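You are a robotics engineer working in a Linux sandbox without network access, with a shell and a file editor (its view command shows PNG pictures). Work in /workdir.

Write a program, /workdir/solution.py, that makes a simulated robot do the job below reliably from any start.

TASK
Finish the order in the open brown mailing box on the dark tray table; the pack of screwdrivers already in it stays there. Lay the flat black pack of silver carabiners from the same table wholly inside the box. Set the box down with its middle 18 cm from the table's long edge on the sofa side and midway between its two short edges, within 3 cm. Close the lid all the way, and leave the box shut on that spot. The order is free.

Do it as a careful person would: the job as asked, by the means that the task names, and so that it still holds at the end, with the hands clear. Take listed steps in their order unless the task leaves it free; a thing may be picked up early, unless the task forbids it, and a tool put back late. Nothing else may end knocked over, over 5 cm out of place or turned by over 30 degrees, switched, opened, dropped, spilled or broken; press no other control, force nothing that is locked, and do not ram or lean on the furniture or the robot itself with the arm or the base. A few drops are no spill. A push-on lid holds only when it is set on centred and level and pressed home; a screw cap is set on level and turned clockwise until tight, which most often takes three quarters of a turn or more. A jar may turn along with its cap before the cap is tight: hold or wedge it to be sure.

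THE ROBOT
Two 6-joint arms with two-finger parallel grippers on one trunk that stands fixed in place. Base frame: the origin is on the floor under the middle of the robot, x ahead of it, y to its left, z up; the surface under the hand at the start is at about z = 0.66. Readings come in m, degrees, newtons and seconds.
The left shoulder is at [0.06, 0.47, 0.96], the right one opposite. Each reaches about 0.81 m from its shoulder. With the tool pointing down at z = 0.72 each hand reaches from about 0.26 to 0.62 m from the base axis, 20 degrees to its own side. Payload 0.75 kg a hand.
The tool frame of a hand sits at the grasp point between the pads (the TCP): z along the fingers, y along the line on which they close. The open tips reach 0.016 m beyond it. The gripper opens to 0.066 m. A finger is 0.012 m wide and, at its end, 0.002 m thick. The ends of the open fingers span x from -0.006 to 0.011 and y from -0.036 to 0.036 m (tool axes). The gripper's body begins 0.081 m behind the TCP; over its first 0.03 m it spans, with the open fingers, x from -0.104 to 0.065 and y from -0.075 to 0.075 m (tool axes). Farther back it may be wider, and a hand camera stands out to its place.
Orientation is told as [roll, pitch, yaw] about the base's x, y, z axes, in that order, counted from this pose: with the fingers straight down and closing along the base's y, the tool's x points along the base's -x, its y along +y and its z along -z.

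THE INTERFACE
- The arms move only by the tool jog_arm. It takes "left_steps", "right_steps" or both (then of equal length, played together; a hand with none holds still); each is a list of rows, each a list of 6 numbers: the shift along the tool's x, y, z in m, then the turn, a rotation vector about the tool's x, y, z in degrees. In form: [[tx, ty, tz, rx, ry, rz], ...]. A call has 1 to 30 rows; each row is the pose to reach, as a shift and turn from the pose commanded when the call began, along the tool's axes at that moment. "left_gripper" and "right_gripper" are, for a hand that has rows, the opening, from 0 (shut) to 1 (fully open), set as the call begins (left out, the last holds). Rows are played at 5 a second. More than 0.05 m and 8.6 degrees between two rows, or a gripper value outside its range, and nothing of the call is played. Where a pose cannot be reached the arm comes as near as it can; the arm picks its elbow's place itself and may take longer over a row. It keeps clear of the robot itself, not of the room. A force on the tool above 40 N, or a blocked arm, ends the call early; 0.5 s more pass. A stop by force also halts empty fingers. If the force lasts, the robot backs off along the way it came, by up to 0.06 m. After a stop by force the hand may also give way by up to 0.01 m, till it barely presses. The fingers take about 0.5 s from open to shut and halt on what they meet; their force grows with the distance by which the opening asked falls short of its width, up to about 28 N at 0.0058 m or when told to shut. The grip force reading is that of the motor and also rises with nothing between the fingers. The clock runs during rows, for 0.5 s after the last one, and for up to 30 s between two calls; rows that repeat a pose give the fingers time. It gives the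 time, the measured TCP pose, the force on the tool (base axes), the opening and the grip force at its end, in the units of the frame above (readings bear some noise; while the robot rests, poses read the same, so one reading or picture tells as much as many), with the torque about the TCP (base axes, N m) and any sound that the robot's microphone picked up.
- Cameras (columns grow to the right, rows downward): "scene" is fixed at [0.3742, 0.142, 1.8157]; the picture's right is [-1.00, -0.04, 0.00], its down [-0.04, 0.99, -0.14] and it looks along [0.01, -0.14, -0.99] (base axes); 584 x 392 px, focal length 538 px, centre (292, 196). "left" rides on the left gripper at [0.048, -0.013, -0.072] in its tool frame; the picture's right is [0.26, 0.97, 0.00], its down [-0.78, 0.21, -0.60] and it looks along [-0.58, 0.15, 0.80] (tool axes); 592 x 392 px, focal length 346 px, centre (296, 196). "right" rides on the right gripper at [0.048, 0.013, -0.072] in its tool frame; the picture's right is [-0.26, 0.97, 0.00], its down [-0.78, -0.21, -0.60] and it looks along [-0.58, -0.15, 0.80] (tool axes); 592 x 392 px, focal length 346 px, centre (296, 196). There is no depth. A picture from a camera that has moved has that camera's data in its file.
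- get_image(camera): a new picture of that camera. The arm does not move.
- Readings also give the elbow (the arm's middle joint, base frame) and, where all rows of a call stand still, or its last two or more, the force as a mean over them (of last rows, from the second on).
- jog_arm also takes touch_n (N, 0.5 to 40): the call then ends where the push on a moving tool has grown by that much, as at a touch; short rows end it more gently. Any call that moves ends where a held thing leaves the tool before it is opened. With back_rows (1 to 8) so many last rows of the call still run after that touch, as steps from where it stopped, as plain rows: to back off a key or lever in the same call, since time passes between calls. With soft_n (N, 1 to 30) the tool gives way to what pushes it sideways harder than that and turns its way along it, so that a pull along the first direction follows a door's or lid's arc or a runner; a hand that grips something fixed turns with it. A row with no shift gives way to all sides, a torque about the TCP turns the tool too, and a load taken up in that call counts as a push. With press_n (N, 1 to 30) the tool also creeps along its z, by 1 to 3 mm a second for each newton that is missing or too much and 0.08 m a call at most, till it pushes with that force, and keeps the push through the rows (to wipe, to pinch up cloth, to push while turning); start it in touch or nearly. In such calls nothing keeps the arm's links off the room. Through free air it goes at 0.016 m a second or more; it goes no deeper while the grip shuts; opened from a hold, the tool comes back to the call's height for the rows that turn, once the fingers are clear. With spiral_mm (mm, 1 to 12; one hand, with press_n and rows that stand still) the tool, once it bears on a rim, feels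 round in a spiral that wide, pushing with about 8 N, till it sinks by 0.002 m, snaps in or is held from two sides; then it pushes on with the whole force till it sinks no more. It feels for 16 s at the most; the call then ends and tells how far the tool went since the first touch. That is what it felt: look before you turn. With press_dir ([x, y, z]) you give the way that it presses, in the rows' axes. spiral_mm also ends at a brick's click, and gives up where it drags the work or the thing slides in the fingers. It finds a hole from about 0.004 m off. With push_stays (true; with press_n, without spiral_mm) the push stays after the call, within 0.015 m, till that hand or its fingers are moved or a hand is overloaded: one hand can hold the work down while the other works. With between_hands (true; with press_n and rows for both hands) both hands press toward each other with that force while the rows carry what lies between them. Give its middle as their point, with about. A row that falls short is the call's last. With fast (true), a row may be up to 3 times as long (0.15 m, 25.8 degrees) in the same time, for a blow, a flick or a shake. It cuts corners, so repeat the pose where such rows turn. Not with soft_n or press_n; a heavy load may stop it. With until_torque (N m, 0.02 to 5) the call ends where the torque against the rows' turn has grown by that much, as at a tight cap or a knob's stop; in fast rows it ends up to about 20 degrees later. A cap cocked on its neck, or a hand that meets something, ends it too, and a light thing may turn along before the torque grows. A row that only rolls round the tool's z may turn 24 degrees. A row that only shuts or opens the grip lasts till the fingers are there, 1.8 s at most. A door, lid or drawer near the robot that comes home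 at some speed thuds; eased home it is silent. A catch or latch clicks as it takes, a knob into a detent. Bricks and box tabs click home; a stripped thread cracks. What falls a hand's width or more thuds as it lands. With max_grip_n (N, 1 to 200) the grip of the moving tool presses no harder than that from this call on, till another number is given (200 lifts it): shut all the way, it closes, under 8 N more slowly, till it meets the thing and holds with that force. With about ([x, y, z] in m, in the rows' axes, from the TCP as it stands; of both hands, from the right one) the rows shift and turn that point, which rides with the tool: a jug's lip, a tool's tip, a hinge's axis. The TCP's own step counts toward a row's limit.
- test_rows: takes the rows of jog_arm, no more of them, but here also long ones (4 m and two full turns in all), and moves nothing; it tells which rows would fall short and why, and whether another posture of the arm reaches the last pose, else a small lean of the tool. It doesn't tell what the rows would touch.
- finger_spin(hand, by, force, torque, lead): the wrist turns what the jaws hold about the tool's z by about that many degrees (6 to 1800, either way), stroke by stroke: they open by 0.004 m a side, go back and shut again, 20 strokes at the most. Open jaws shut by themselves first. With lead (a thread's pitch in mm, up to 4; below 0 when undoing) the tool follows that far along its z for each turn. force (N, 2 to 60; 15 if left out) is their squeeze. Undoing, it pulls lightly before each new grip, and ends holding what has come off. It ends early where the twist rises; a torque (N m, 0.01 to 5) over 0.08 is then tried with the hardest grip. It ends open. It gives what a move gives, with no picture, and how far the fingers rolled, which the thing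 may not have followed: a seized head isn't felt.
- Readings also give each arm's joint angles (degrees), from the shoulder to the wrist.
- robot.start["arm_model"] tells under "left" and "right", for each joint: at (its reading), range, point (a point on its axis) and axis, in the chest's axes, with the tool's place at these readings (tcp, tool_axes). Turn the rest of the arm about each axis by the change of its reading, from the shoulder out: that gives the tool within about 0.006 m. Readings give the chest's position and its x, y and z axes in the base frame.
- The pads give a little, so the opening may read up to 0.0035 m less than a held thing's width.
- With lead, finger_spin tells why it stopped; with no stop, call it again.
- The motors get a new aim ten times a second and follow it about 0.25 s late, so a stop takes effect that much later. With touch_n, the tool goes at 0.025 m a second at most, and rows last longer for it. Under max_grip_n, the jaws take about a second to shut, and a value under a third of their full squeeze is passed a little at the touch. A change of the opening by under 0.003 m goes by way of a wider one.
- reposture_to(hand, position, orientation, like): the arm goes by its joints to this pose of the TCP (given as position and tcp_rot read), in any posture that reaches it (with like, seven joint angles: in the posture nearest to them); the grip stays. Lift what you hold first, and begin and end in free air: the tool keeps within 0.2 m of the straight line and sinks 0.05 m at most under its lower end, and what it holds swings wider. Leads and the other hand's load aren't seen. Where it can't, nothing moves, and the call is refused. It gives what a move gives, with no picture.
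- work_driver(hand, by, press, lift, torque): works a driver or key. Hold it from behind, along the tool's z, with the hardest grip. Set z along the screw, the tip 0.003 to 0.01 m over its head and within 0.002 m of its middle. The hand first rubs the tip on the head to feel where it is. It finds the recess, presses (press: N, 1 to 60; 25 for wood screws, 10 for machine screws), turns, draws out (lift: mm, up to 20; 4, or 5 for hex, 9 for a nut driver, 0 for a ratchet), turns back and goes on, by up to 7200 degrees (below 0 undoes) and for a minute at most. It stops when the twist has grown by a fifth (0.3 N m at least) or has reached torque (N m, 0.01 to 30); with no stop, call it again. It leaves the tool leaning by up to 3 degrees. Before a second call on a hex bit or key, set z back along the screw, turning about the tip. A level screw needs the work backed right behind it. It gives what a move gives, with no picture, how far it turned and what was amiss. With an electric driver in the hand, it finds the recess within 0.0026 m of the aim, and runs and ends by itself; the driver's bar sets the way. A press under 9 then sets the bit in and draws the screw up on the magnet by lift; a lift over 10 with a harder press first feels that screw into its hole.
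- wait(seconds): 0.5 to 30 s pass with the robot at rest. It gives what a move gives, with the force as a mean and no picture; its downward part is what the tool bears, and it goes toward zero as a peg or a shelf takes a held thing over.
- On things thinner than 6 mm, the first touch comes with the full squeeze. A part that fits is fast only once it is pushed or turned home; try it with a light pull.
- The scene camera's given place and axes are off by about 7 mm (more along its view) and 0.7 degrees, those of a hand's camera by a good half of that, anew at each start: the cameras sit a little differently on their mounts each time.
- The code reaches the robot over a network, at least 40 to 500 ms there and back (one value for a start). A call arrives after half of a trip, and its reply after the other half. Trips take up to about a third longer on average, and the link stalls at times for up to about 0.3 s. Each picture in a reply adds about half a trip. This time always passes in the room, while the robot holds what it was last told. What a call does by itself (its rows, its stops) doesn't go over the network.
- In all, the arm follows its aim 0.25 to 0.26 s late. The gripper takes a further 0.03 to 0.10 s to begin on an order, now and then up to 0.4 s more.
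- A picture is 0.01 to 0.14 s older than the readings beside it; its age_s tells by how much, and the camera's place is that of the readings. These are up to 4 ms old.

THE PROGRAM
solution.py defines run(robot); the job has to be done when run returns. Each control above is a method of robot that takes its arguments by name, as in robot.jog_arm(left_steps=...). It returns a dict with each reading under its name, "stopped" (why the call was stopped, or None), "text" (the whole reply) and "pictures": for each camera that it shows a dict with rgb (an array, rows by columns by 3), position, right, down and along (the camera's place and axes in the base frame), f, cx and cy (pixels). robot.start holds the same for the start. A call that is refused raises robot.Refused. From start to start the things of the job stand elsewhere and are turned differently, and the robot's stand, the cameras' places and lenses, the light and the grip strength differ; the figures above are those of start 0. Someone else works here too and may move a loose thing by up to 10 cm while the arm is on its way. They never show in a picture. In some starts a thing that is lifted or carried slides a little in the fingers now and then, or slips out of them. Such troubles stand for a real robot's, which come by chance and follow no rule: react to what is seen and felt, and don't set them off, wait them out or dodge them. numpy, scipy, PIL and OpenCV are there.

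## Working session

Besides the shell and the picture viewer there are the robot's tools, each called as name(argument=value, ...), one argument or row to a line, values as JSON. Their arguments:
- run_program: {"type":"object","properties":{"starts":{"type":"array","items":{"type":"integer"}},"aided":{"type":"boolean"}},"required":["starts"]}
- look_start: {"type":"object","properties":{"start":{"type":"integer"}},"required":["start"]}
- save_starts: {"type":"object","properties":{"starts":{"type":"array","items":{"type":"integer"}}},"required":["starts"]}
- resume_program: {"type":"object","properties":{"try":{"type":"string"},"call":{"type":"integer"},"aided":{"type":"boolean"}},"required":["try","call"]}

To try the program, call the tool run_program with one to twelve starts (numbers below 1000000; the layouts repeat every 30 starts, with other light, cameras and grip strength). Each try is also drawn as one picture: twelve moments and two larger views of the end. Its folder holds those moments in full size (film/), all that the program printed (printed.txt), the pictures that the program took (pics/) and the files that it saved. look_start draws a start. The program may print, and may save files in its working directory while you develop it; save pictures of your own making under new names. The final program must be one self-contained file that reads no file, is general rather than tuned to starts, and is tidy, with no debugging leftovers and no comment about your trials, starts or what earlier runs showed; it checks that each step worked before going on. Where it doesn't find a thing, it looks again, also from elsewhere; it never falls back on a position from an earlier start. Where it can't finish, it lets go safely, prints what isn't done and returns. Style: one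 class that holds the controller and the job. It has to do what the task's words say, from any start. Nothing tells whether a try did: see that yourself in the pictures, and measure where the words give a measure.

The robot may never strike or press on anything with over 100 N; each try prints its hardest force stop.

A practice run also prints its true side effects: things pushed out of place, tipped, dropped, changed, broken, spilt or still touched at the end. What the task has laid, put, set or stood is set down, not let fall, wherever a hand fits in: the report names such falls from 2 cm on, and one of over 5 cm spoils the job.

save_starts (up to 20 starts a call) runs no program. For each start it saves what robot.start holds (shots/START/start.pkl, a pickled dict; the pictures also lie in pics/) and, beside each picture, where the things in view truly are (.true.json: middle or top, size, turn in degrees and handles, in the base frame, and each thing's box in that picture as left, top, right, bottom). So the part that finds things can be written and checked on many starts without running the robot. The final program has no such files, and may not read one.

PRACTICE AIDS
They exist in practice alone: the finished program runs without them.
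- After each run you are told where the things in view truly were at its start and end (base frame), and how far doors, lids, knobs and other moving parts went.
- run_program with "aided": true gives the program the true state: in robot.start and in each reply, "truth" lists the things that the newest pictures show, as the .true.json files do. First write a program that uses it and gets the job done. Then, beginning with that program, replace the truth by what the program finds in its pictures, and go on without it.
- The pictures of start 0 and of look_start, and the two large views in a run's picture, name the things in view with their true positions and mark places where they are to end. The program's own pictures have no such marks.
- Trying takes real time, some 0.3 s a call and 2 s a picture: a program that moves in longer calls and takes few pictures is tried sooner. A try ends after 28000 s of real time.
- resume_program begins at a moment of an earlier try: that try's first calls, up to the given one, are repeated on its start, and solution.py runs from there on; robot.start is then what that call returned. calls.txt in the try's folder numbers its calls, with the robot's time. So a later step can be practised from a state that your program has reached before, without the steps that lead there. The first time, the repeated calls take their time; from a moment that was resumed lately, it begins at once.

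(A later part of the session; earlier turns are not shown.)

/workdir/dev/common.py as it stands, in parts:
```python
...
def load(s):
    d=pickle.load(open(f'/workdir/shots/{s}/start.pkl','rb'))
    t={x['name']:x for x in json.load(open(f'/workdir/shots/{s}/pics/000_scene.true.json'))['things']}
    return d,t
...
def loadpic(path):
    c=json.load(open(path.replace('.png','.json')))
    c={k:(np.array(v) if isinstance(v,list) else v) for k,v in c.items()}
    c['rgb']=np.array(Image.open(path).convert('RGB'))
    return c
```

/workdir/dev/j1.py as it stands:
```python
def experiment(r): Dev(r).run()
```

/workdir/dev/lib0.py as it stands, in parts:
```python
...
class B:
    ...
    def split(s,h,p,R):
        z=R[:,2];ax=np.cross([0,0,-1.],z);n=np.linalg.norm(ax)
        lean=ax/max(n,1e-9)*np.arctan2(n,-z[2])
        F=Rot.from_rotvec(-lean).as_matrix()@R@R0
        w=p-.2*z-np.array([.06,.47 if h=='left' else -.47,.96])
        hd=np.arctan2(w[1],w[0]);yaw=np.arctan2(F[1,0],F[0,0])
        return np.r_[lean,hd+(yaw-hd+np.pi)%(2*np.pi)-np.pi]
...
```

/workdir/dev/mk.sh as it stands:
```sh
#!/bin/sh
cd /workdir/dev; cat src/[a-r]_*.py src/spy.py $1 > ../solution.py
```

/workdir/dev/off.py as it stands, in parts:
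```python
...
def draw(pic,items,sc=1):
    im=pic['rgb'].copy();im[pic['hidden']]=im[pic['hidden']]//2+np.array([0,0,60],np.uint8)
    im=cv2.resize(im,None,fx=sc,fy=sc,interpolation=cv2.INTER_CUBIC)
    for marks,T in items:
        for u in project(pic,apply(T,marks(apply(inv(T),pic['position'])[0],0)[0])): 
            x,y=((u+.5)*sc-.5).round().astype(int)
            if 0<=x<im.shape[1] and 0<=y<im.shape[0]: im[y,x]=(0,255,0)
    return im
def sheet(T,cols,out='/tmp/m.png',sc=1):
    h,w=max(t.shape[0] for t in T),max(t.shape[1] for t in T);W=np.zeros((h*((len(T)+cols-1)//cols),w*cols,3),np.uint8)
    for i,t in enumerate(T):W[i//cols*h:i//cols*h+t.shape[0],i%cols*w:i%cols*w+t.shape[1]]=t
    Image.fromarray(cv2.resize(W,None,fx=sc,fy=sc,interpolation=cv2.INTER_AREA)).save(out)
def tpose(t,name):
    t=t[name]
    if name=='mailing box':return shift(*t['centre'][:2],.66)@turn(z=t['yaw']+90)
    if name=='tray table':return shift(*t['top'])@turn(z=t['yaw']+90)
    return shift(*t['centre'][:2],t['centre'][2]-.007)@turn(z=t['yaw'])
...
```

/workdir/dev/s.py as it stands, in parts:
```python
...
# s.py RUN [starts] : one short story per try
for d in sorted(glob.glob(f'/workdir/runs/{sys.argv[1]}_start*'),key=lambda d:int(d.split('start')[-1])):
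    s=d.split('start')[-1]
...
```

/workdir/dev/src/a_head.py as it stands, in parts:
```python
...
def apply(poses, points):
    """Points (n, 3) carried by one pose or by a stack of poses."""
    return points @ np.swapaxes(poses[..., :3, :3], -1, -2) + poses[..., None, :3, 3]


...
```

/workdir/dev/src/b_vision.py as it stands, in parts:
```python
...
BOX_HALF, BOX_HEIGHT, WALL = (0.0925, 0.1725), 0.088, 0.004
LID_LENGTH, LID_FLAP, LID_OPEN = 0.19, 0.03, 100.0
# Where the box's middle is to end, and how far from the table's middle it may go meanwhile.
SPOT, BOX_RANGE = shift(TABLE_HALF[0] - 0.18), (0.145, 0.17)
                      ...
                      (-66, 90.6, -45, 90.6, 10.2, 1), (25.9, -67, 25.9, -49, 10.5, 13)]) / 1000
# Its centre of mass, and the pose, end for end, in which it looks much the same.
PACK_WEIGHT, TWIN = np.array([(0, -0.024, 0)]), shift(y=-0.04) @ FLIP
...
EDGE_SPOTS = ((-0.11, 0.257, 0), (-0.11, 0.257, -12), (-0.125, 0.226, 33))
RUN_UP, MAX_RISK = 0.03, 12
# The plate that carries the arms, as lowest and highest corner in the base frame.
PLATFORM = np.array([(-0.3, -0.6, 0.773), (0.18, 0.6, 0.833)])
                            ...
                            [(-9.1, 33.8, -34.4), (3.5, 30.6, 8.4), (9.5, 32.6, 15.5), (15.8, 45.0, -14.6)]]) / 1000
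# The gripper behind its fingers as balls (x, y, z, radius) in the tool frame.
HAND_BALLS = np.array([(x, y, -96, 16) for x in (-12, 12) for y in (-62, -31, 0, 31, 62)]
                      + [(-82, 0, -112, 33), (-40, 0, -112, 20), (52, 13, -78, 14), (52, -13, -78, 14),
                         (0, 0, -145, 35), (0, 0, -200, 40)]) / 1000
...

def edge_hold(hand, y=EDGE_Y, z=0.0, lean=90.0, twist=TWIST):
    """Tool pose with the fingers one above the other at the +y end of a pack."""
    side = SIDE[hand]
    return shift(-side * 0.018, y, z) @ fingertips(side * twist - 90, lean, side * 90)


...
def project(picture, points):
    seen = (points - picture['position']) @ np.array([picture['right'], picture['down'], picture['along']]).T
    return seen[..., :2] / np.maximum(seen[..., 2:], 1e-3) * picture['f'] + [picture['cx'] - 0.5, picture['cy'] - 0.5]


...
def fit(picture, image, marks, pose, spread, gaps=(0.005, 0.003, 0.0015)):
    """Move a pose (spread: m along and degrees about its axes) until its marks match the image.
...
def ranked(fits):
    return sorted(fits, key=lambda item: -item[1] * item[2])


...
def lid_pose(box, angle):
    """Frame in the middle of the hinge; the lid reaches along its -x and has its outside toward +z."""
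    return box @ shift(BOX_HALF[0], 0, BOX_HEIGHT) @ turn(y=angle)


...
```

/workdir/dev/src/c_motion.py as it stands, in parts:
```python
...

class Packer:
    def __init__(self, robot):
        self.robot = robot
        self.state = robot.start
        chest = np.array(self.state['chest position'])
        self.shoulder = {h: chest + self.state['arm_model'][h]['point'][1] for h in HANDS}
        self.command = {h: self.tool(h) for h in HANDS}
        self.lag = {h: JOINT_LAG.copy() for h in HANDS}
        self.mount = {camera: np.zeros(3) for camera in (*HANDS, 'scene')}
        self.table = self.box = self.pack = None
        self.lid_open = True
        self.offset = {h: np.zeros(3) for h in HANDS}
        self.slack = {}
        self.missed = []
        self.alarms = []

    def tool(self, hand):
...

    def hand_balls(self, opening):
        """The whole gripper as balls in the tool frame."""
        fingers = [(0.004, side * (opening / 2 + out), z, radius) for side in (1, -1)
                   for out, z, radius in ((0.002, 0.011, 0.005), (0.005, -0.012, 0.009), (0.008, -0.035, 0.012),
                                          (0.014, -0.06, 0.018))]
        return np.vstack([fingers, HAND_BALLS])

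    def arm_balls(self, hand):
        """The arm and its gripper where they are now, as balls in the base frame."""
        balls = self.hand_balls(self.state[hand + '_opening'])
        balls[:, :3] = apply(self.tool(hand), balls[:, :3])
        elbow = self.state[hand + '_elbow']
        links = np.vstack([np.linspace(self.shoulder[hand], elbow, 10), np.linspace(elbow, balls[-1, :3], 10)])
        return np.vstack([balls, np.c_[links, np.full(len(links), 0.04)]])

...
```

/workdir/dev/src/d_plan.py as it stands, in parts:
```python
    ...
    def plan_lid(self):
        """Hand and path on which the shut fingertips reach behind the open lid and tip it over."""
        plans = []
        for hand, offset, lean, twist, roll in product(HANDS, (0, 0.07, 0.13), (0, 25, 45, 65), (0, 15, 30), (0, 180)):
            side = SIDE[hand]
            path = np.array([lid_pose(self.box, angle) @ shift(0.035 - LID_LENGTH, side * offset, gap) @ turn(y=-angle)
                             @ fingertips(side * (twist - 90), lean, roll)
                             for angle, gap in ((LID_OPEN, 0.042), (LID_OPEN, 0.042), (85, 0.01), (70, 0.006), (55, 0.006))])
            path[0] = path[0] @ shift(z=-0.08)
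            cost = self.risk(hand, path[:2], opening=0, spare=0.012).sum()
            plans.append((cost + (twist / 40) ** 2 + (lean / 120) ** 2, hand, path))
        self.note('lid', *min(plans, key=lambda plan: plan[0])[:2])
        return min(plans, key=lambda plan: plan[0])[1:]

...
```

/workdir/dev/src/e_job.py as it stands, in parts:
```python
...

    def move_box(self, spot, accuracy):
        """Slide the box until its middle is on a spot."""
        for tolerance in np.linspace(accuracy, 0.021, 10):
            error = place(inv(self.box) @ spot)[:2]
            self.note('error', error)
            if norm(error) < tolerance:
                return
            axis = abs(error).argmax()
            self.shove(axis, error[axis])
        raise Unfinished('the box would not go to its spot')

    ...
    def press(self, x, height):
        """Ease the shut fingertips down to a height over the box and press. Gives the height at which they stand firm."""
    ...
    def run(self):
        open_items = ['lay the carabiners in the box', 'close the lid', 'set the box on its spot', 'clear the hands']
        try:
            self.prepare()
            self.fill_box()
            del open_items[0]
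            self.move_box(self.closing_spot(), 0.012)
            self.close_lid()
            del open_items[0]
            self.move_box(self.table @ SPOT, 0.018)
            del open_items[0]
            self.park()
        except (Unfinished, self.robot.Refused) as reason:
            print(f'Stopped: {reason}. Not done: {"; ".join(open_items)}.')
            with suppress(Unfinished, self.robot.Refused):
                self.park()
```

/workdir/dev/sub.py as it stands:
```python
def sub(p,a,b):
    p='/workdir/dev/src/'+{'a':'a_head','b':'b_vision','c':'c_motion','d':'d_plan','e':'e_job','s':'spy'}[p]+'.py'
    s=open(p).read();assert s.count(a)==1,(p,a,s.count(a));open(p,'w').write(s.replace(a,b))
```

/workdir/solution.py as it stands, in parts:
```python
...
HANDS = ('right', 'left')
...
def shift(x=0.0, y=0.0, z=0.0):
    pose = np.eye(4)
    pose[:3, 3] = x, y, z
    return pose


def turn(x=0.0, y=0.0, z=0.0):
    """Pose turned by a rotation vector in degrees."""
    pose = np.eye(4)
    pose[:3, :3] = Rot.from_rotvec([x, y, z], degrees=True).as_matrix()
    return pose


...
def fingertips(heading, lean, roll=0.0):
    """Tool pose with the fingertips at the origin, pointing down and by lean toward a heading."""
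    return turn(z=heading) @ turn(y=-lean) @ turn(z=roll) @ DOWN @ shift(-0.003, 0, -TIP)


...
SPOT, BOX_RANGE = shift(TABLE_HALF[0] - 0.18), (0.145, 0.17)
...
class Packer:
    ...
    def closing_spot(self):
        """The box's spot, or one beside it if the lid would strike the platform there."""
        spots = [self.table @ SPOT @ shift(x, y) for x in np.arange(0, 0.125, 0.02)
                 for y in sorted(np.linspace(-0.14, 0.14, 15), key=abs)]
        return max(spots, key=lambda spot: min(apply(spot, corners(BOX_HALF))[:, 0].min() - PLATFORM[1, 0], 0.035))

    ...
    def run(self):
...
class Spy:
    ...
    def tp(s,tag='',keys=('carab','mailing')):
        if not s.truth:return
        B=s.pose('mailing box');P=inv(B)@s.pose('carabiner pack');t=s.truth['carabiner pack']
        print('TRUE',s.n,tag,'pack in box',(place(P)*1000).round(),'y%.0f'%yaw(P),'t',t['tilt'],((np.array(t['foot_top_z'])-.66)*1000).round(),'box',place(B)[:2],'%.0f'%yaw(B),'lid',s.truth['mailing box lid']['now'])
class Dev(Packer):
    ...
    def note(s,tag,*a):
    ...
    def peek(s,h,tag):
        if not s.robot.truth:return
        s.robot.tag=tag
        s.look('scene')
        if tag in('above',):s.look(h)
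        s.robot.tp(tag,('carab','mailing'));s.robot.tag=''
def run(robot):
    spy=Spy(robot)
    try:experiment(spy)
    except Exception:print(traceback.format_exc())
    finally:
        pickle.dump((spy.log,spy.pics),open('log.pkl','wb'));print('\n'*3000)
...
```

View /workdir/runs/033_start131/film.png

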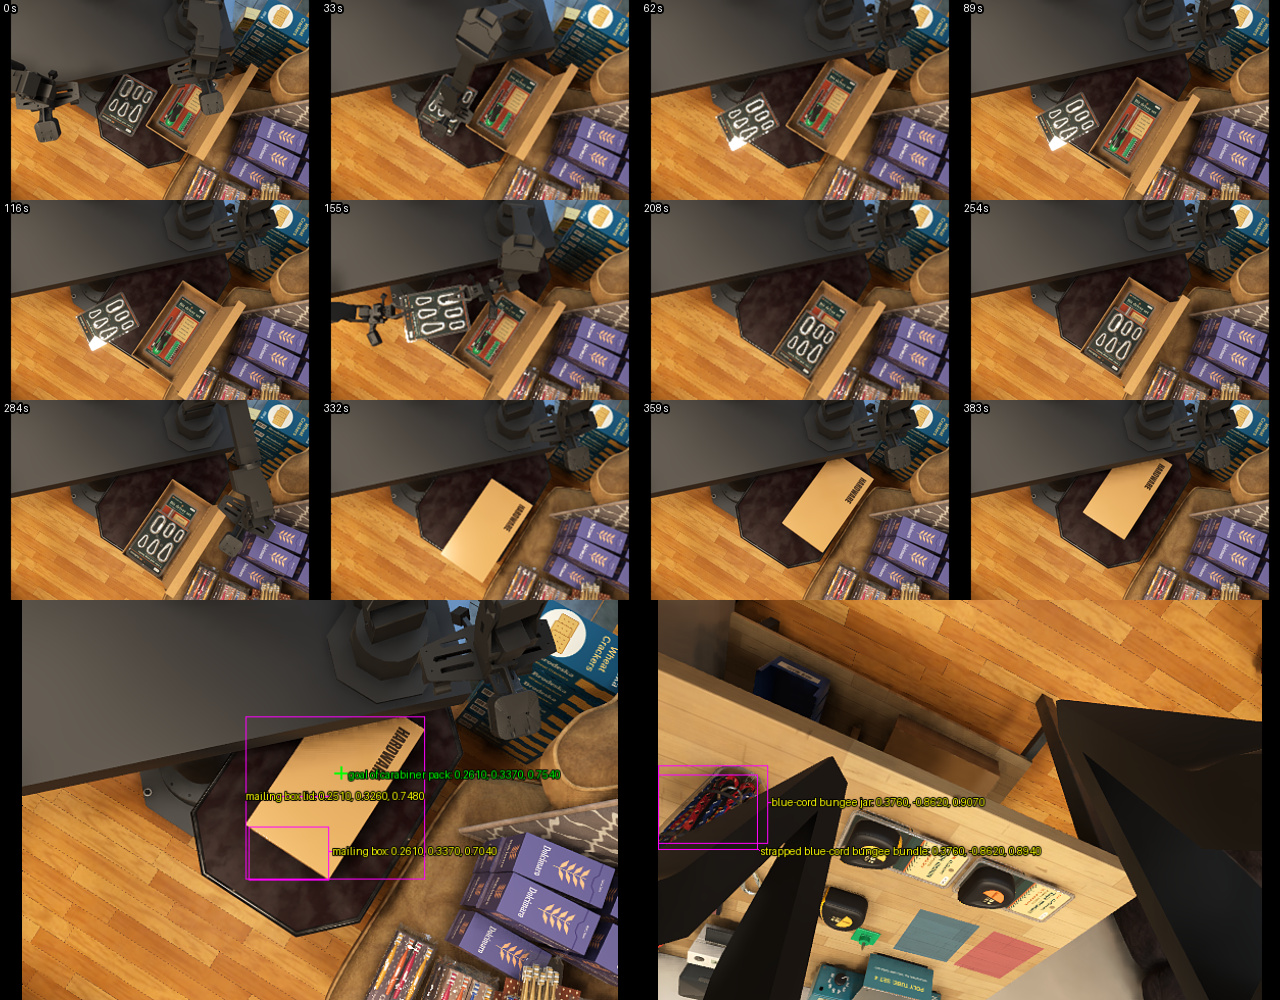

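```bash
cd /workdir/dev; cat > /tmp/ed.py <<'EOF'
import sys; sys.path.insert(0,'/workdir/dev')
from sub import sub
sub('e','''        for _ in range(3):
            hinge =''','''        for tolerance in (0.003, 0.004, 0.006):
            hinge =''')
sub('e','hinge + 0.003:','hinge + tolerance:')
sub('a','from contextlib','''"""Lay the carabiner pack in the mailing box, bring the box to its spot on the tray table and close it.

The pack is too flat to grasp where it lies, so it is slid until its header stands out over the table's end. There it
is pinched, carried over the box, stood on its far end inside and let down on a finger. The box is slid with the
fingertips, and its lid is tipped over and pressed home. Things are found by fitting their outlines to the pictures,
and are looked for again after each step.
"""
from contextlib''')
EOF
python3 /tmp/ed.py; cat > final.py <<'EOF'
import glob,ast,re,collections
s=''.join(open(f).read() for f in sorted(glob.glob('/workdir/dev/src/[a-e]_*.py')))
s=''.join(l for l in s.splitlines(True) if not any(k in l for k in('self.note(','self.peek(','self.robot.tp(')))
s=s.rstrip()+'\n\n\ndef run(robot):\n    Packer(robot).run()\n'
open('/workdir/solution.py','w').write(s)
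t=ast.parse(s);W=collections.Counter(re.findall(r'\w+',s))
for n in ast.walk(t):
    if isinstance(n,ast.FunctionDef):
        if W[n.name]<2 and n.name!='__init__':print('unused def',n.name)
        st={x.id for x in ast.walk(n) if isinstance(x,ast.Name) and isinstance(x.ctx,ast.Store)}|{a.arg for a in n.args.args}
        ld={x.id for x in ast.walk(n) if isinstance(x,ast.Name) and isinstance(x.ctx,ast.Load)}
        if st-ld-{'_'}:print('unused in',n.name,st-ld-{'_'})
    if isinstance(n,ast.Name) and isinstance(n.ctx,ast.Store) and W[n.id]<2:print('unused',n.id)
for i,l in enumerate(s.split('\n')):
    if len(l)>120:print(i+1,len(l),l)
print(s.count('\n'),'lines')
EOF
python3 final.py
```

```text
unused in hand_balls {'self'}
116 122 PACK_BARS = np.array([(-79.2, -100, -79.2, 100, 3.6, 1), (79.2, -100, 79.2, 100, 3.6, 1), (-72, 107.7, 72, 107.7, 3.6, 1),
117 122                       (-72, -107.7, 72, -107.7, 3.6, 1), (-72, 79.6, 72, 79.6, 3.3, 1), (-72, -101.3, 72, -101.3, 4.8, 1),
586 122         pose, score, _ = ranked(fit(picture, image, marks, shift(*picture['along'] * depth) @ tool, [0.003] * 3 + [0] * 3,
699 124         walls = [(-BOX_HALF[axis], 0.04)] + [(BOX_HALF[axis] - WALL, 0.025)] * int(self.lid_open and (axis or distance < 0))
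716 125                              for angle, gap in ((LID_OPEN, 0.042), (LID_OPEN, 0.042), (85, 0.01), (70, 0.006), (55, 0.006))])
1054 122         """Ease the shut fingertips down to a height over the box and press. Gives the height at which they stand firm."""
1106 lines
```

```bash
cd /workdir/dev; cat > /tmp/ed.py <<'EOF'
import sys; sys.path.insert(0,'/workdir/dev')
from sub import sub
s=open('src/b_vision.py').read()
a=s.index('PACK_BARS =');b=s.index('# Its centre of mass')
s=s[:a]+'''PACK_BARS = np.array([(-79.2, -100, -79.2, 100, 3.6, 1), (79.2, -100, 79.2, 100, 3.6, 1),
                      (-72, 107.7, 72, 107.7, 3.6, 1), (-72, -107.7, 72, -107.7, 3.6, 1),
                      (-72, 79.6, 72, 79.6, 3.3, 1), (-72, -101.3, 72, -101.3, 4.8, 1),
                      (-66, 90.6, -45, 90.6, 10.2, 1), (25.9, -67, 25.9, -49, 10.5, 13)]) / 1000
'''+s[b:]
open('src/b_vision.py','w').write(s)
s=open('src/c_motion.py').read()
a=s.index('    def hand_balls');b=s.index('    def arm_balls')
s=(s[:a]+s[b:]).replace('self.hand_balls','hand_balls')
s=s.rstrip('\n')+'\n'
open('src/c_motion.py','w').write(s)
s=open('src/d_plan.py').read();open('src/d_plan.py','w').write('\n'+s.strip('\n')+'\n\n')
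sub('d','self.hand_balls','hand_balls')
sub('b','''def edge_hold(''','''def hand_balls(opening):
    """The whole gripper as balls in the tool frame."""
    fingers = [(0.004, side * (opening / 2 + out), z, radius) for side in (1, -1) for out, z, radius in FINGER_BALLS]
    return np.vstack([fingers, HAND_BALLS])


def edge_hold(''')
sub('b','''# The gripper behind its fingers''','''# A finger as balls: how far outside its pad, z and radius.
FINGER_BALLS = ((0.002, 0.011, 0.005), (0.005, -0.012, 0.009), (0.008, -0.035, 0.012), (0.014, -0.06, 0.018))
# The gripper behind its fingers''')
sub('c','''        pose, score, _ = ranked(fit(picture, image, marks, shift(*picture['along'] * depth) @ tool, [0.003] * 3 + [0] * 3,
                                    (0.002, 0.0006)) for depth in np.linspace(-0.014, 0.014, 5))[0]
''','''        guesses = [shift(*picture['along'] * depth) @ tool for depth in np.linspace(-0.014, 0.014, 5)]
        pose, score, _ = ranked(fit(picture, image, marks, guess, (0.003, 0.003, 0.003, 0, 0, 0), (0.002, 0.0006))
                                for guess in guesses)[0]
''')
sub('d','''        walls = [(-BOX_HALF[axis], 0.04)] + [(BOX_HALF[axis] - WALL, 0.025)] * int(self.lid_open and (axis or distance < 0))
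''','''        walls = [(-BOX_HALF[axis], 0.04)]
        if self.lid_open and (axis == 1 or distance < 0):
            walls.append((BOX_HALF[axis] - WALL, 0.025))
''')
sub('d','''            path = np.array([lid_pose(self.box, angle) @ shift(0.035 - LID_LENGTH, side * offset, gap) @ turn(y=-angle)
                             @ fingertips(side * (twist - 90), lean, roll)
                             for angle, gap in ((LID_OPEN, 0.042), (LID_OPEN, 0.042), (85, 0.01), (70, 0.006), (55, 0.006))])
''','''            path = np.array([lid_pose(self.box, angle) @ shift(0.035 - LID_LENGTH, side * offset, gap) @ turn(y=-angle)
                             @ fingertips(side * (twist - 90), lean, roll) for angle, gap in (TIPPING[0], *TIPPING)])
''')
sub('b','''# Where the box's middle is to end''','''# The way of the fingertips that tip the lid over: its angle, and their distance behind it.
TIPPING = ((LID_OPEN, 0.042), (85, 0.01), (70, 0.006), (55, 0.006))
# Where the box's middle is to end''')
sub('b','''RUN_UP, MAX_RISK = 0.03, 12
''','''# The free way before the fingertips meet a wall of the box, and the highest risk accepted for a hand's pose.
RUN_UP, MAX_RISK = 0.03, 12
''')
sub('c','''class Packer:
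''','''class Packer:
    """Drives the arms and does the job. Poses are 4 x 4 matrices in the base frame."""

''')
sub('c','''        self.offset = {h: np.zeros(3) for h in HANDS}
        self.slack = {}
        self.missed = []
        self.alarms = []
''','''        self.offset = {h: np.zeros(3) for h in HANDS}  # Where a hand sees the pack, less where the scene camera does.
        self.slack = {}  # By how much each kind of push on the box falls short.
        self.missed = []  # Hands and holds that have not brought the pack along.
        self.alarms = []  # Where the last glimpse that gave an alarm showed the box.
''')
EOF
python3 /tmp/ed.py; python3 final.py; grep -n -B4 -A2 'def obstacles\|def go(' ../solution.py; python3 -c "
import re;s=open('../solution.py').read();print(len(re.findall(r'\n\n\n\n',s)),len(re.findall(r'\n\n\n ',s)))"
```

```text
1063 122         """Ease the shut fingertips down to a height over the box and press. Gives the height at which they stand firm."""
1115 lines
595-                                for guess in guesses)[0]
596-        if score > 0.4:
597-            self.mount[hand] = self.mount[hand] - place(inv(tool) @ pose)
598-
599:    def obstacles(self, box):
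600-        """Blocks (pose, half sizes) that the hands keep clear of. The lid's takes in the space under its flap."""
601-        (x, y), z = BOX_HALF, BOX_HEIGHT / 2
--
733-                 for y in sorted(np.linspace(-0.14, 0.14, 15), key=abs)]
734-        return max(spots, key=lambda spot: min(apply(spot, corners(BOX_HALF))[:, 0].min() - PLATFORM[1, 0], 0.035))
735-
736-
737:    def go(self, hand, poses, step=0.012, **options):
738-        """Lead the tool along straight lines through some poses."""
739-        return self.follow(hand, line([self.tool(hand), *poses], step, 350 * step), **options)
0 1
```

run_program(
  starts=[128,129,130,132,133,134,161,168,185,200,203,207],
)

```text
start 128: the program ran to its end; ended at 309 s after 95 calls; force stops 0; side effects: none; picture: runs/034_start128/film.png
truly, at the start (base frame, m): carabiner pack middle [0.288, -0.027, 0.667], turned -16.0 degrees; mailing box middle [0.543, -0.044, 0.704], turned -90.0 degrees; tray table top [0.407, -0.05, 0.66], turned -90.0 degrees; mailing box lid middle [0.653, -0.044, 0.855], turned to 100.0 degrees (shut 0.0, open 100.0); screwdriver pack middle [0.541, -0.044, 0.678], turned 0.0 degrees
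truly, at the end (base frame, m): carabiner pack middle [0.413, -0.101, 0.699], turned 1.0 degrees; mailing box middle [0.418, -0.042, 0.704], turned -90.0 degrees; tray table top [0.407, -0.05, 0.66], turned -90.0 degrees; mailing box lid middle [0.403, -0.042, 0.748], turned to -0.0 degrees (shut 0.0, open 100.0)
truly, parts that move: mailing box lid turns from 0 (shut) to 100 (open) degrees: 100 at the start, -0 to 100 on the way, -0 at the end

start 129: the program ran to its end; ended at 258 s after 91 calls; force stops 0; side effects: none; picture: runs/034_start129/film.png
truly, at the start (base frame, m): carabiner pack middle [0.313, -0.047, 0.667], turned -179.0 degrees; mailing box middle [0.528, -0.042, 0.704], turned -90.0 degrees; tray table top [0.457, -0.05, 0.66], turned -90.0 degrees; mailing box lid middle [0.638, -0.042, 0.855], turned to 100.0 degrees (shut 0.0, open 100.0); screwdriver pack middle [0.526, -0.042, 0.678], turned 0.0 degrees
truly, at the end (base frame, m): mailing box middle [0.479, -0.063, 0.704], turned -91.0 degrees; mailing box lid middle [0.464, -0.062, 0.748], turned to -0.0 degrees (shut 0.0, open 100.0)
truly, parts that move: mailing box lid turns from 0 (shut) to 100 (open) degrees: 100 at the start, -0 to 100 on the way, -0 at the end

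start 130: the program ran to its end; ended at 241 s after 82 calls; force stops 0; side effects: none; picture: runs/034_start130/film.png
truly, at the start (base frame, m): carabiner pack middle [0.301, -0.056, 0.667], turned -9.0 degrees; mailing box middle [0.506, 0.035, 0.704], turned -90.0 degrees; tray table top [0.407, 0.05, 0.66], turned -90.0 degrees; mailing box lid middle [0.616, 0.035, 0.855], turned to 100.0 degrees (shut 0.0, open 100.0); screwdriver pack middle [0.504, 0.035, 0.678], turned 0.0 degrees
truly, at the end (base frame, m): carabiner pack middle [0.432, -0.019, 0.699], turned 8.0 degrees; mailing box middle [0.426, 0.041, 0.704], turned -82.0 degrees; tray table top [0.407, 0.05, 0.66], turned -90.0 degrees; mailing box lid middle [0.411, 0.039, 0.748], turned to -0.0 degrees (shut 0.0, open 100.0)
truly, parts that move: mailing box lid turns from 0 (shut) to 100 (open) degrees: 100 at the start, -0 to 100 on the way, -0 at the end

start 132: the program ran to its end; ended at 364 s after 126 calls; force stops 1, the hardest at 40 N; side effects: none; picture: runs/034_start132/film.png
truly, at the start (base frame, m): carabiner pack middle [0.342, 0.03, 0.667], turned -174.0 degrees; mailing box middle [0.58, 0.158, 0.704], turned -90.0 degrees; tray table top [0.457, 0.15, 0.66], turned -90.0 degrees; mailing box lid middle [0.69, 0.158, 0.855], turned to 100.0 degrees (shut 0.0, open 100.0)
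truly, at the end (base frame, m): mailing box middle [0.475, 0.146, 0.704], turned -96.0 degrees; tray table top [0.457, 0.15, 0.66], turned -90.0 degrees; mailing box lid middle [0.46, 0.147, 0.748], turned to -0.0 degrees (shut 0.0, open 100.0); tape measure card middle [0.15, -0.775, 0.806], turned -90.0 degrees
truly, parts that move: mailing box lid turns from 0 (shut) to 100 (open) degrees: 100 at the start, -0 to 100 on the way, -0 at the end

start 133: the program ran to its end; ended at 298 s after 108 calls; force stops 0; side effects: none; picture: runs/034_start133/film.png
truly, at the start (base frame, m): carabiner pack middle [0.286, -0.18, 0.667], turned 7.0 degrees; mailing box middle [0.547, -0.032, 0.704], turned -90.0 degrees; tray table top [0.407, -0.05, 0.66], turned -90.0 degrees; mailing box lid middle [0.657, -0.032, 0.855], turned to 100.0 degrees (shut 0.0, open 100.0)
truly, at the end (base frame, m): carabiner pack middle [0.418, -0.107, 0.699], turned 2.0 degrees; mailing box middle [0.423, -0.047, 0.704], turned -88.0 degrees; mailing box lid middle [0.408, -0.047, 0.748], turned to -0.0 degrees (shut 0.0, open 100.0)
truly, parts that move: mailing box lid turns from 0 (shut) to 100 (open) degrees: 100 at the start, -0 to 100 on the way, -0 at the end

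start 134: the program ran to its end; ended at 249 s after 89 calls; force stops 0; side effects: none; picture: runs/034_start134/film.png
truly, at the start (base frame, m): carabiner pack middle [0.285, -0.047, 0.667], turned -176.0 degrees; mailing box middle [0.484, -0.066, 0.704], turned -90.0 degrees; mailing box lid middle [0.594, -0.066, 0.855], turned to 100.0 degrees (shut 0.0, open 100.0)
truly, at the end (base frame, m): mailing box middle [0.425, -0.054, 0.704], turned -93.0 degrees; mailing box lid middle [0.41, -0.053, 0.748], turned to -0.0 degrees (shut 0.0, open 100.0)
truly, parts that move: mailing box lid turns from 0 (shut) to 100 (open) degrees: 100 at the start, -0 to 100 on the way, -0 at the end

start 161: the program ran to its end; ended at 410 s after 145 calls; force stops 0; side effects: none; picture: runs/034_start161/film.png
truly, at the start (base frame, m): carabiner pack middle [0.276, 0.165, 0.667], turned -132.0 degrees; mailing box middle [0.325, 0.407, 0.704], turned -45.0 degrees; tray table top [0.252, 0.323, 0.66], turned -45.0 degrees; mailing box lid middle [0.403, 0.485, 0.855], turned to 100.0 degrees (shut 0.0, open 100.0); tape measure card middle [0.548, -0.689, 0.806], turned -45.0 degrees; tape measure middle [0.514, -0.722, 0.822], turned -45.0 degrees; tape measure middle [0.656, -0.581, 0.822], turned -45.0 degrees; tape measure card middle [0.689, -0.548, 0.806], turned -45.0 degrees
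truly, at the end (base frame, m): carabiner pack middle [0.28, 0.319, 0.699], turned -139.0 degrees; mailing box middle [0.256, 0.355, 0.704], turned -48.0 degrees; tray table top [0.252, 0.323, 0.66], turned -45.0 degrees; mailing box lid middle [0.245, 0.345, 0.748], turned to -0.0 degrees (shut 0.0, open 100.0); blue-cord bungee jar middle [0.375, -0.862, 0.907], turned -45.0 degrees; strapped blue-cord bungee bundle middle [0.375, -0.862, 0.894], turned 43.0 degrees; tape measure middle [0.514, -0.722, 0.822], turned -45.0 degrees
truly, parts that move: mailing box lid turns from 0 (shut) to 100 (open) degrees: 100 at the start, -0 to 100 on the way, -0 at the end

start 168: the program ran to its end; ended at 296 s after 105 calls; force stops 0; side effects: none; picture: runs/034_start168/film.png
truly, at the start (base frame, m): carabiner pack middle [0.334, -0.003, 0.667], turned -162.0 degrees; mailing box middle [0.577, 0.065, 0.704], turned -90.0 degrees; tray table top [0.457, 0.05, 0.66], turned -90.0 degrees; mailing box lid middle [0.687, 0.065, 0.855], turned to 100.0 degrees (shut 0.0, open 100.0)
truly, at the end (base frame, m): mailing box middle [0.476, 0.051, 0.704], turned -94.0 degrees; mailing box lid middle [0.461, 0.052, 0.748], turned to -0.0 degrees (shut 0.0, open 100.0)
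truly, parts that move: mailing box lid turns from 0 (shut) to 100 (open) degrees: 100 at the start, -0 to 100 on the way, -0 at the end

start 185: the program ran to its end; ended at 395 s after 122 calls; force stops 0; side effects: none; picture: runs/034_start185/film.png
truly, at the start (base frame, m): carabiner pack middle [0.344, -0.142, 0.667], turned 14.0 degrees; mailing box middle [0.568, -0.054, 0.704], turned -90.0 degrees; tray table top [0.457, -0.05, 0.66], turned -90.0 degrees; mailing box lid middle [0.678, -0.054, 0.855], turned to 100.0 degrees (shut 0.0, open 100.0)
truly, at the end (base frame, m): carabiner pack middle [0.474, -0.103, 0.699], turned 5.0 degrees; mailing box middle [0.474, -0.043, 0.704], turned -85.0 degrees; tray table top [0.457, -0.05, 0.66], turned -90.0 degrees; mailing box lid middle [0.46, -0.045, 0.748], turned to -0.0 degrees (shut 0.0, open 100.0)
truly, parts that move: mailing box lid turns from 0 (shut) to 100 (open) degrees: 100 at the start, -0 to 100 on the way, -0 at the end

start 200: the program ran to its end; ended at 360 s after 105 calls; force stops 0; side effects: none; picture: runs/034_start200/film.png
truly, at the start (base frame, m): carabiner pack middle [0.28, -0.091, 0.667], turned 168.0 degrees; mailing box middle [0.507, -0.061, 0.704], turned -90.0 degrees; tray table top [0.407, -0.05, 0.66], turned -90.0 degrees; mailing box lid middle [0.617, -0.061, 0.855], turned to 100.0 degrees (shut 0.0, open 100.0); screwdriver pack middle [0.505, -0.061, 0.678], turned 0.0 degrees
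truly, at the end (base frame, m): mailing box middle [0.421, -0.054, 0.704], turned -84.0 degrees; mailing box lid middle [0.406, -0.055, 0.748], turned to -0.0 degrees (shut 0.0, open 100.0)
truly, parts that move: mailing box lid turns from 0 (shut) to 100 (open) degrees: 100 at the start, -0 to 100 on the way, -0 at the end

start 203: the program ran to its end; ended at 283 s after 103 calls; force stops 0; side effects: none; picture: runs/034_start203/film.png
truly, at the start (base frame, m): carabiner pack middle [0.264, -0.093, 0.667], turned 179.0 degrees; mailing box middle [0.498, 0.012, 0.704], turned -90.0 degrees; tray table top [0.407, 0.0, 0.66], turned -90.0 degrees; mailing box lid middle [0.608, 0.012, 0.855], turned to 100.0 degrees (shut 0.0, open 100.0); screwdriver pack middle [0.496, 0.012, 0.678], turned 0.0 degrees
truly, at the end (base frame, m): mailing box middle [0.422, -0.007, 0.704], turned -90.0 degrees; mailing box lid middle [0.407, -0.007, 0.748], turned to -0.0 degrees (shut 0.0, open 100.0)
truly, parts that move: mailing box lid turns from 0 (shut) to 100 (open) degrees: 100 at the start, -0 to 100 on the way, -0 at the end

start 207: the program ran to its end; ended at 381 s after 130 calls; force stops 0; side effects: none; picture: runs/034_start207/film.png
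truly, at the start (base frame, m): carabiner pack middle [0.34, -0.13, 0.667], turned 0.0 degrees; mailing box middle [0.529, -0.033, 0.704], turned -90.0 degrees; tray table top [0.457, -0.05, 0.66], turned -90.0 degrees; mailing box lid middle [0.639, -0.033, 0.855], turned to 100.0 degrees (shut 0.0, open 100.0); screwdriver pack middle [0.527, -0.033, 0.678], turned 0.0 degrees
truly, at the end (base frame, m): carabiner pack middle [0.467, -0.119, 0.699], turned -3.0 degrees; mailing box middle [0.471, -0.06, 0.704], turned -93.0 degrees; mailing box lid middle [0.456, -0.059, 0.748], turned to -0.0 degrees (shut 0.0, open 100.0)
truly, parts that move: mailing box lid turns from 0 (shut) to 100 (open) degrees: 100 at the start, -0 to 100 on the way, -0 at the end
```

```bash
cd /workdir/runs; wc -c 034_*/printed.txt
```

```text
0 034_start128/printed.txt
0 034_start129/printed.txt
0 034_start130/printed.txt
0 034_start132/printed.txt
0 034_start133/printed.txt
0 034_start134/printed.txt
0 034_start161/printed.txt
0 034_start168/printed.txt
0 034_start185/printed.txt
0 034_start200/printed.txt
0 034_start203/printed.txt
0 034_start207/printed.txt
0 total
```

```bash
cd /workdir/dev; cat > chk.py <<'EOF'
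from off import *
# chk.py RUN : last clear view of the open box, and the last view, per try
T=[]
for d in sorted(glob.glob(f'/workdir/runs/{sys.argv[1]}_start*')):
    s=int(d.split('start')[-1]);tb=tpose(load(s%30)[1],'tray table') if 'tray table' in load(s%30)[1] else shift(.42,0,.66)
    F=sorted(glob.glob(d+'/pics/*_scene.png'));N=[int(f.split('/')[-1][:3]) for f in F]
    i=max(k for k in range(1,len(F)) if N[k]==N[k-1]+1)
    row=[]
    for f in (F[i],F[-1]):
        p=loadpic(f);p={k:np.array(p[k]) for k in('position','right','down','along','f','cx','cy','rgb')}
        y,x=np.meshgrid(np.linspace(.33,-.33,260),np.linspace(.23,-.2,170))
        row.append(cv2.remap(p['rgb'],project(p,apply(tb,np.dstack([x,y,0*x]))).astype(np.float32),None,cv2.INTER_LINEAR))
    im=np.vstack(row);cv2.putText(im,str(s),(2,14),0,.5,(0,255,255),2);T.append(im)
sheet(T,6)
EOF
python3 chk.py 034; grep -v 'jog_arm$\|get_image$\|reposture_to$' ../runs/034_start132/calls.txt; ls ../runs/034_start132/pics/*.png | xargs -n1 basename | sed 's/.png//;s/_scene/s/;s/_right/r/;s/_left/l/' | tr '\n' ' '
```

```text
000l 000r 000s 004r 008l 009s 010s 011s 016r 019r 034s 035s 040s 048s 049s 050s 056s 065s 066s 067s 071r 072s 079s 081s 091s 092s 096s 103s 106s 113s 114s 117s 124s 139s 154s 
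```

View /tmp/m.png

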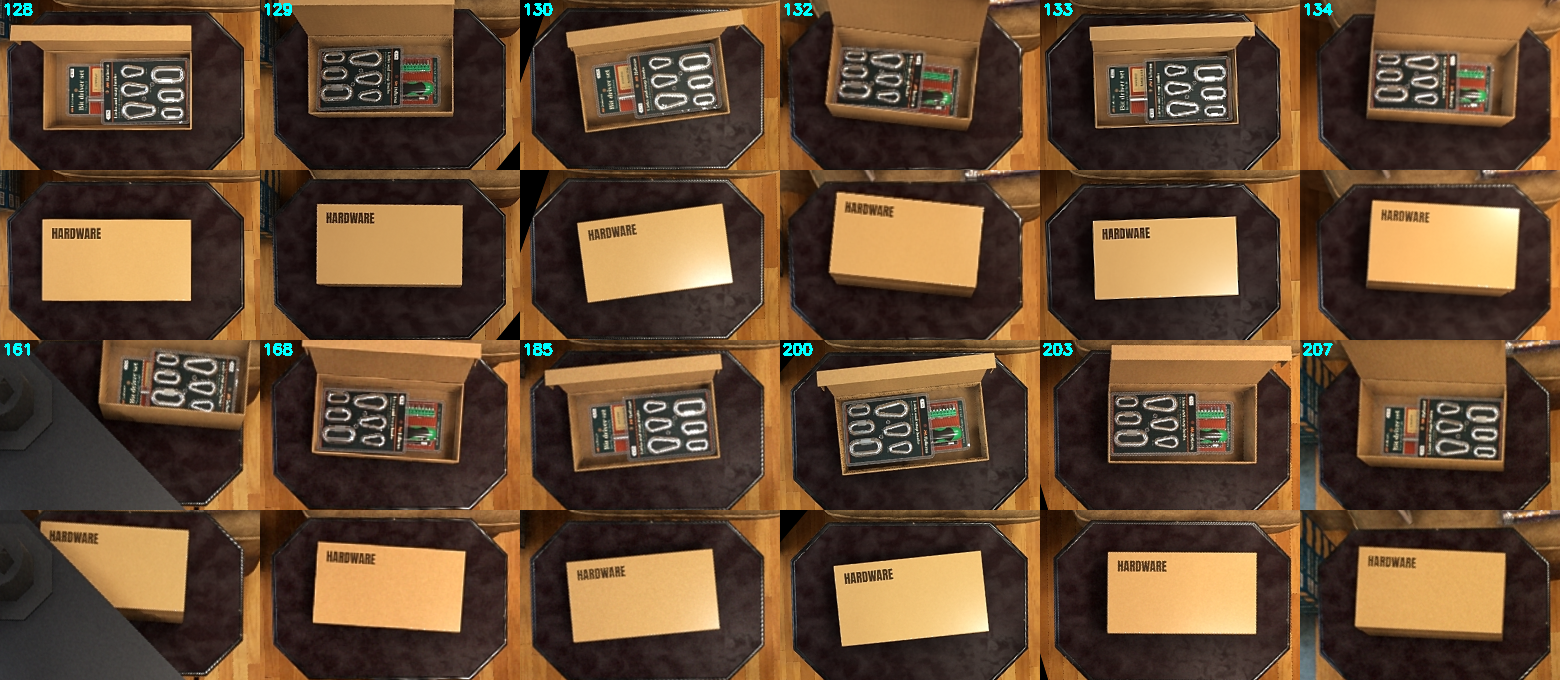

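```bash
cd /workdir/dev; cp ../solution.py final_v1.py; cat > /tmp/ed.py <<'EOF'
import sys; sys.path.insert(0,'/workdir/dev')
from sub import sub
sub('e','''    def move_box(self, spot, accuracy):''','''    def move_box(self, spot):''')
sub('e','''np.linspace(accuracy, 0.021, 10):''','''(0.016, *np.linspace(0.011, 0.021, 10)):''')
sub('e','self.closing_spot(), 0.012)','self.closing_spot())')
sub('e','self.table @ SPOT, 0.018)','self.table @ SPOT)')
sub('e','and press. Gives the height at which they stand firm.','and press. Gives the height where they stop.')
s=open('src/e_job.py').read();open('src/e_job.py','w').write(s.lstrip('\n'))
EOF
python3 /tmp/ed.py; python3 final.py; ./mk.sh j1.py
```

```text
1114 lines
```

run_program(
  starts=[132,1001,1002,1003,1004,1005,1006,1007,1008,1009,1010,1011],
)

```text
start 132: the program ran to its end; ended at 367 s after 124 calls; force stops 1, the hardest at 40 N; side effects: none; picture: runs/035_start132/film.png
truly, at the start (base frame, m): carabiner pack middle [0.342, 0.03, 0.667], turned -174.0 degrees; mailing box middle [0.58, 0.158, 0.704], turned -90.0 degrees; tray table top [0.457, 0.15, 0.66], turned -90.0 degrees; mailing box lid middle [0.69, 0.158, 0.855], turned to 100.0 degrees (shut 0.0, open 100.0)
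truly, at the end (base frame, m): mailing box middle [0.477, 0.139, 0.704], turned -95.0 degrees; tray table top [0.457, 0.15, 0.66], turned -90.0 degrees; mailing box lid middle [0.462, 0.14, 0.748], turned to -0.0 degrees (shut 0.0, open 100.0); tape measure card middle [0.15, -0.775, 0.806], turned -90.0 degrees
truly, parts that move: mailing box lid turns from 0 (shut) to 100 (open) degrees: 100 at the start, -0 to 100 on the way, -0 at the end

start 1001: the program ran to its end; ended at 349 s after 133 calls; force stops 0; side effects: none; picture: runs/035_start1001/film.png
truly, at the start (base frame, m): carabiner pack middle [0.276, 0.165, 0.667], turned -132.0 degrees; mailing box middle [0.325, 0.407, 0.704], turned -45.0 degrees; tray table top [0.252, 0.323, 0.66], turned -45.0 degrees; mailing box lid middle [0.403, 0.485, 0.855], turned to 100.0 degrees (shut 0.0, open 100.0); tape measure card middle [0.548, -0.689, 0.806], turned -45.0 degrees; tape measure middle [0.514, -0.722, 0.822], turned -45.0 degrees; tape measure middle [0.656, -0.581, 0.822], turned -45.0 degrees; tape measure card middle [0.689, -0.548, 0.806], turned -45.0 degrees
truly, at the end (base frame, m): carabiner pack middle [0.29, 0.315, 0.699], turned -138.0 degrees; mailing box middle [0.263, 0.341, 0.704], turned -45.0 degrees; mailing box lid middle [0.253, 0.331, 0.748], turned to -0.0 degrees (shut 0.0, open 100.0); blue-cord bungee jar middle [0.375, -0.862, 0.907], turned -45.0 degrees; strapped blue-cord bungee bundle middle [0.375, -0.862, 0.894], turned 43.0 degrees
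truly, parts that move: mailing box lid turns from 0 (shut) to 100 (open) degrees: 100 at the start, -0 to 100 on the way, -0 at the end

start 1002: the program ran to its end; ended at 377 s after 113 calls; force stops 0; side effects: none; picture: runs/035_start1002/film.png
truly, at the start (base frame, m): carabiner pack middle [0.342, 0.03, 0.667], turned -174.0 degrees; mailing box middle [0.58, 0.158, 0.704], turned -90.0 degrees; tray table top [0.457, 0.15, 0.66], turned -90.0 degrees; mailing box lid middle [0.69, 0.158, 0.855], turned to 100.0 degrees (shut 0.0, open 100.0); screwdriver pack middle [0.578, 0.158, 0.678], turned 0.0 degrees
truly, at the end (base frame, m): mailing box middle [0.482, 0.15, 0.704], turned -97.0 degrees; tray table top [0.457, 0.15, 0.66], turned -90.0 degrees; mailing box lid middle [0.467, 0.151, 0.748], turned to -0.0 degrees (shut 0.0, open 100.0); tape measure card middle [0.15, -0.775, 0.806], turned -90.0 degrees
truly, parts that move: mailing box lid turns from 0 (shut) to 100 (open) degrees: 100 at the start, -0 to 100 on the way, -0 at the end

start 1003: the program ran to its end; ended at 396 s after 142 calls; force stops 0; side effects: none; picture: runs/035_start1003/film.png
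truly, at the start (base frame, m): carabiner pack middle [0.286, -0.18, 0.667], turned 7.0 degrees; mailing box middle [0.547, -0.032, 0.704], turned -90.0 degrees; tray table top [0.407, -0.05, 0.66], turned -90.0 degrees; mailing box lid middle [0.657, -0.032, 0.855], turned to 100.0 degrees (shut 0.0, open 100.0); screwdriver pack middle [0.545, -0.032, 0.678], turned 0.0 degrees
truly, at the end (base frame, m): carabiner pack middle [0.43, -0.111, 0.699], turned 1.0 degrees; mailing box middle [0.43, -0.051, 0.704], turned -89.0 degrees; mailing box lid middle [0.415, -0.052, 0.748], turned to -0.0 degrees (shut 0.0, open 100.0)
truly, parts that move: mailing box lid turns from 0 (shut) to 100 (open) degrees: 100 at the start, -0 to 100 on the way, -0 at the end

start 1004: the program ran to its end; ended at 287 s after 100 calls; force stops 0; side effects: none; picture: runs/035_start1004/film.png
truly, at the start (base frame, m): carabiner pack middle [0.285, -0.047, 0.667], turned -176.0 degrees; mailing box middle [0.484, -0.066, 0.704], turned -90.0 degrees; tray table top [0.407, -0.05, 0.66], turned -90.0 degrees; mailing box lid middle [0.594, -0.066, 0.855], turned to 100.0 degrees (shut 0.0, open 100.0); screwdriver pack middle [0.482, -0.066, 0.678], turned 0.0 degrees
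truly, at the end (base frame, m): mailing box middle [0.428, -0.046, 0.704], turned -92.0 degrees; mailing box lid middle [0.413, -0.045, 0.748], turned to -0.0 degrees (shut 0.0, open 100.0)
truly, parts that move: mailing box lid turns from 0 (shut) to 100 (open) degrees: 100 at the start, -0 to 100 on the way, -0 at the end

start 1005: the program ran to its end; ended at 225 s after 83 calls; force stops 0; side effects: none; picture: runs/035_start1005/film.png
truly, at the start (base frame, m): carabiner pack middle [0.296, -0.099, 0.667], turned -176.0 degrees; mailing box middle [0.488, 0.005, 0.704], turned -90.0 degrees; tray table top [0.407, 0.0, 0.66], turned -90.0 degrees; mailing box lid middle [0.598, 0.005, 0.855], turned to 100.0 degrees (shut 0.0, open 100.0); screwdriver pack middle [0.486, 0.005, 0.678], turned 0.0 degrees
truly, at the end (base frame, m): mailing box middle [0.432, 0.006, 0.704], turned -91.0 degrees; mailing box lid middle [0.418, 0.006, 0.748], turned to -0.0 degrees (shut 0.0, open 100.0)
truly, parts that move: mailing box lid turns from 0 (shut) to 100 (open) degrees: 100 at the start, -0 to 100 on the way, -0 at the end

start 1006: the program ran to its end; ended at 275 s after 98 calls; force stops 0; side effects: none; picture: runs/035_start1006/film.png
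truly, at the start (base frame, m): carabiner pack middle [0.307, -0.108, 0.667], turned -3.0 degrees; mailing box middle [0.529, 0.06, 0.704], turned -90.0 degrees; tray table top [0.407, 0.05, 0.66], turned -90.0 degrees; mailing box lid middle [0.639, 0.06, 0.855], turned to 100.0 degrees (shut 0.0, open 100.0); screwdriver pack middle [0.527, 0.06, 0.678], turned 0.0 degrees
truly, at the end (base frame, m): carabiner pack middle [0.424, -0.008, 0.699], turned 4.0 degrees; mailing box middle [0.422, 0.05, 0.704], turned -87.0 degrees; tray table top [0.407, 0.05, 0.66], turned -90.0 degrees; mailing box lid middle [0.407, 0.049, 0.748], turned to -0.0 degrees (shut 0.0, open 100.0)
truly, parts that move: mailing box lid turns from 0 (shut) to 100 (open) degrees: 100 at the start, -0 to 100 on the way, -0 at the end

start 1007: the program ran to its end; ended at 266 s after 99 calls; force stops 0; side effects: none; picture: runs/035_start1007/film.png
truly, at the start (base frame, m): carabiner pack middle [0.314, -0.015, 0.667], turned -179.0 degrees; mailing box middle [0.505, 0.037, 0.704], turned -90.0 degrees; tray table top [0.407, 0.05, 0.66], turned -90.0 degrees; mailing box lid middle [0.615, 0.037, 0.855], turned to 100.0 degrees (shut 0.0, open 100.0); screwdriver pack middle [0.503, 0.037, 0.678], turned 0.0 degrees
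truly, at the end (base frame, m): mailing box middle [0.432, 0.053, 0.704], turned -90.0 degrees; mailing box lid middle [0.417, 0.053, 0.748], turned to -0.0 degrees (shut 0.0, open 100.0)
truly, parts that move: mailing box lid turns from 0 (shut) to 100 (open) degrees: 100 at the start, -0 to 100 on the way, -0 at the end

start 1008: the program ran to its end; ended at 358 s after 118 calls; force stops 0; side effects: none; picture: runs/035_start1008/film.png
truly, at the start (base frame, m): carabiner pack middle [0.334, -0.003, 0.667], turned -162.0 degrees; mailing box middle [0.577, 0.065, 0.704], turned -90.0 degrees; tray table top [0.457, 0.05, 0.66], turned -90.0 degrees; mailing box lid middle [0.687, 0.065, 0.855], turned to 100.0 degrees (shut 0.0, open 100.0)
truly, at the end (base frame, m): mailing box middle [0.481, 0.059, 0.704], turned -92.0 degrees; mailing box lid middle [0.466, 0.06, 0.748], turned to -0.0 degrees (shut 0.0, open 100.0)
truly, parts that move: mailing box lid turns from 0 (shut) to 100 (open) degrees: 100 at the start, -0 to 100 on the way, -0 at the end

start 1009: the program ran to its end; ended at 282 s after 95 calls; force stops 0; side effects: none; picture: runs/035_start1009/film.png
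truly, at the start (base frame, m): carabiner pack middle [0.34, -0.03, 0.667], turned 0.0 degrees; mailing box middle [0.536, 0.06, 0.704], turned -90.0 degrees; tray table top [0.457, 0.05, 0.66], turned -90.0 degrees; mailing box lid middle [0.646, 0.06, 0.855], turned to 100.0 degrees (shut 0.0, open 100.0)
truly, at the end (base frame, m): carabiner pack middle [0.478, 0.0, 0.699], turned 7.0 degrees; mailing box middle [0.469, 0.059, 0.704], turned -83.0 degrees; tray table top [0.457, 0.05, 0.66], turned -90.0 degrees; mailing box lid middle [0.454, 0.058, 0.748], turned to -0.0 degrees (shut 0.0, open 100.0)
truly, parts that move: mailing box lid turns from 0 (shut) to 100 (open) degrees: 100 at the start, -0 to 100 on the way, -0 at the end

start 1010: the program ran to its end; ended at 254 s after 79 calls; force stops 0; side effects: none; picture: runs/035_start1010/film.png
truly, at the start (base frame, m): carabiner pack middle [0.28, -0.091, 0.667], turned 168.0 degrees; mailing box middle [0.507, -0.061, 0.704], turned -90.0 degrees; tray table top [0.407, -0.05, 0.66], turned -90.0 degrees; mailing box lid middle [0.617, -0.061, 0.855], turned to 100.0 degrees (shut 0.0, open 100.0); screwdriver pack middle [0.505, -0.061, 0.678], turned 0.0 degrees
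truly, at the end (base frame, m): mailing box middle [0.429, -0.051, 0.704], turned -84.0 degrees; mailing box lid middle [0.414, -0.052, 0.748], turned to -0.0 degrees (shut 0.0, open 100.0)
truly, parts that move: mailing box lid turns from 0 (shut) to 100 (open) degrees: 100 at the start, -0 to 100 on the way, -0 at the end

start 1011: the program ran to its end; ended at 261 s after 92 calls; force stops 0; side effects: none; picture: runs/035_start1011/film.png
truly, at the start (base frame, m): carabiner pack middle [0.281, -0.119, 0.667], turned 168.0 degrees; mailing box middle [0.497, -0.004, 0.704], turned -90.0 degrees; tray table top [0.407, 0.0, 0.66], turned -90.0 degrees; mailing box lid middle [0.607, -0.004, 0.855], turned to 100.0 degrees (shut 0.0, open 100.0); screwdriver pack middle [0.495, -0.004, 0.678], turned 0.0 degrees
truly, at the end (base frame, m): mailing box middle [0.431, 0.008, 0.704], turned -95.0 degrees; mailing box lid middle [0.416, 0.009, 0.748], turned to -0.0 degrees (shut 0.0, open 100.0)
truly, parts that move: mailing box lid turns from 0 (shut) to 100 (open) degrees: 100 at the start, -0 to 100 on the way, -0 at the end
```

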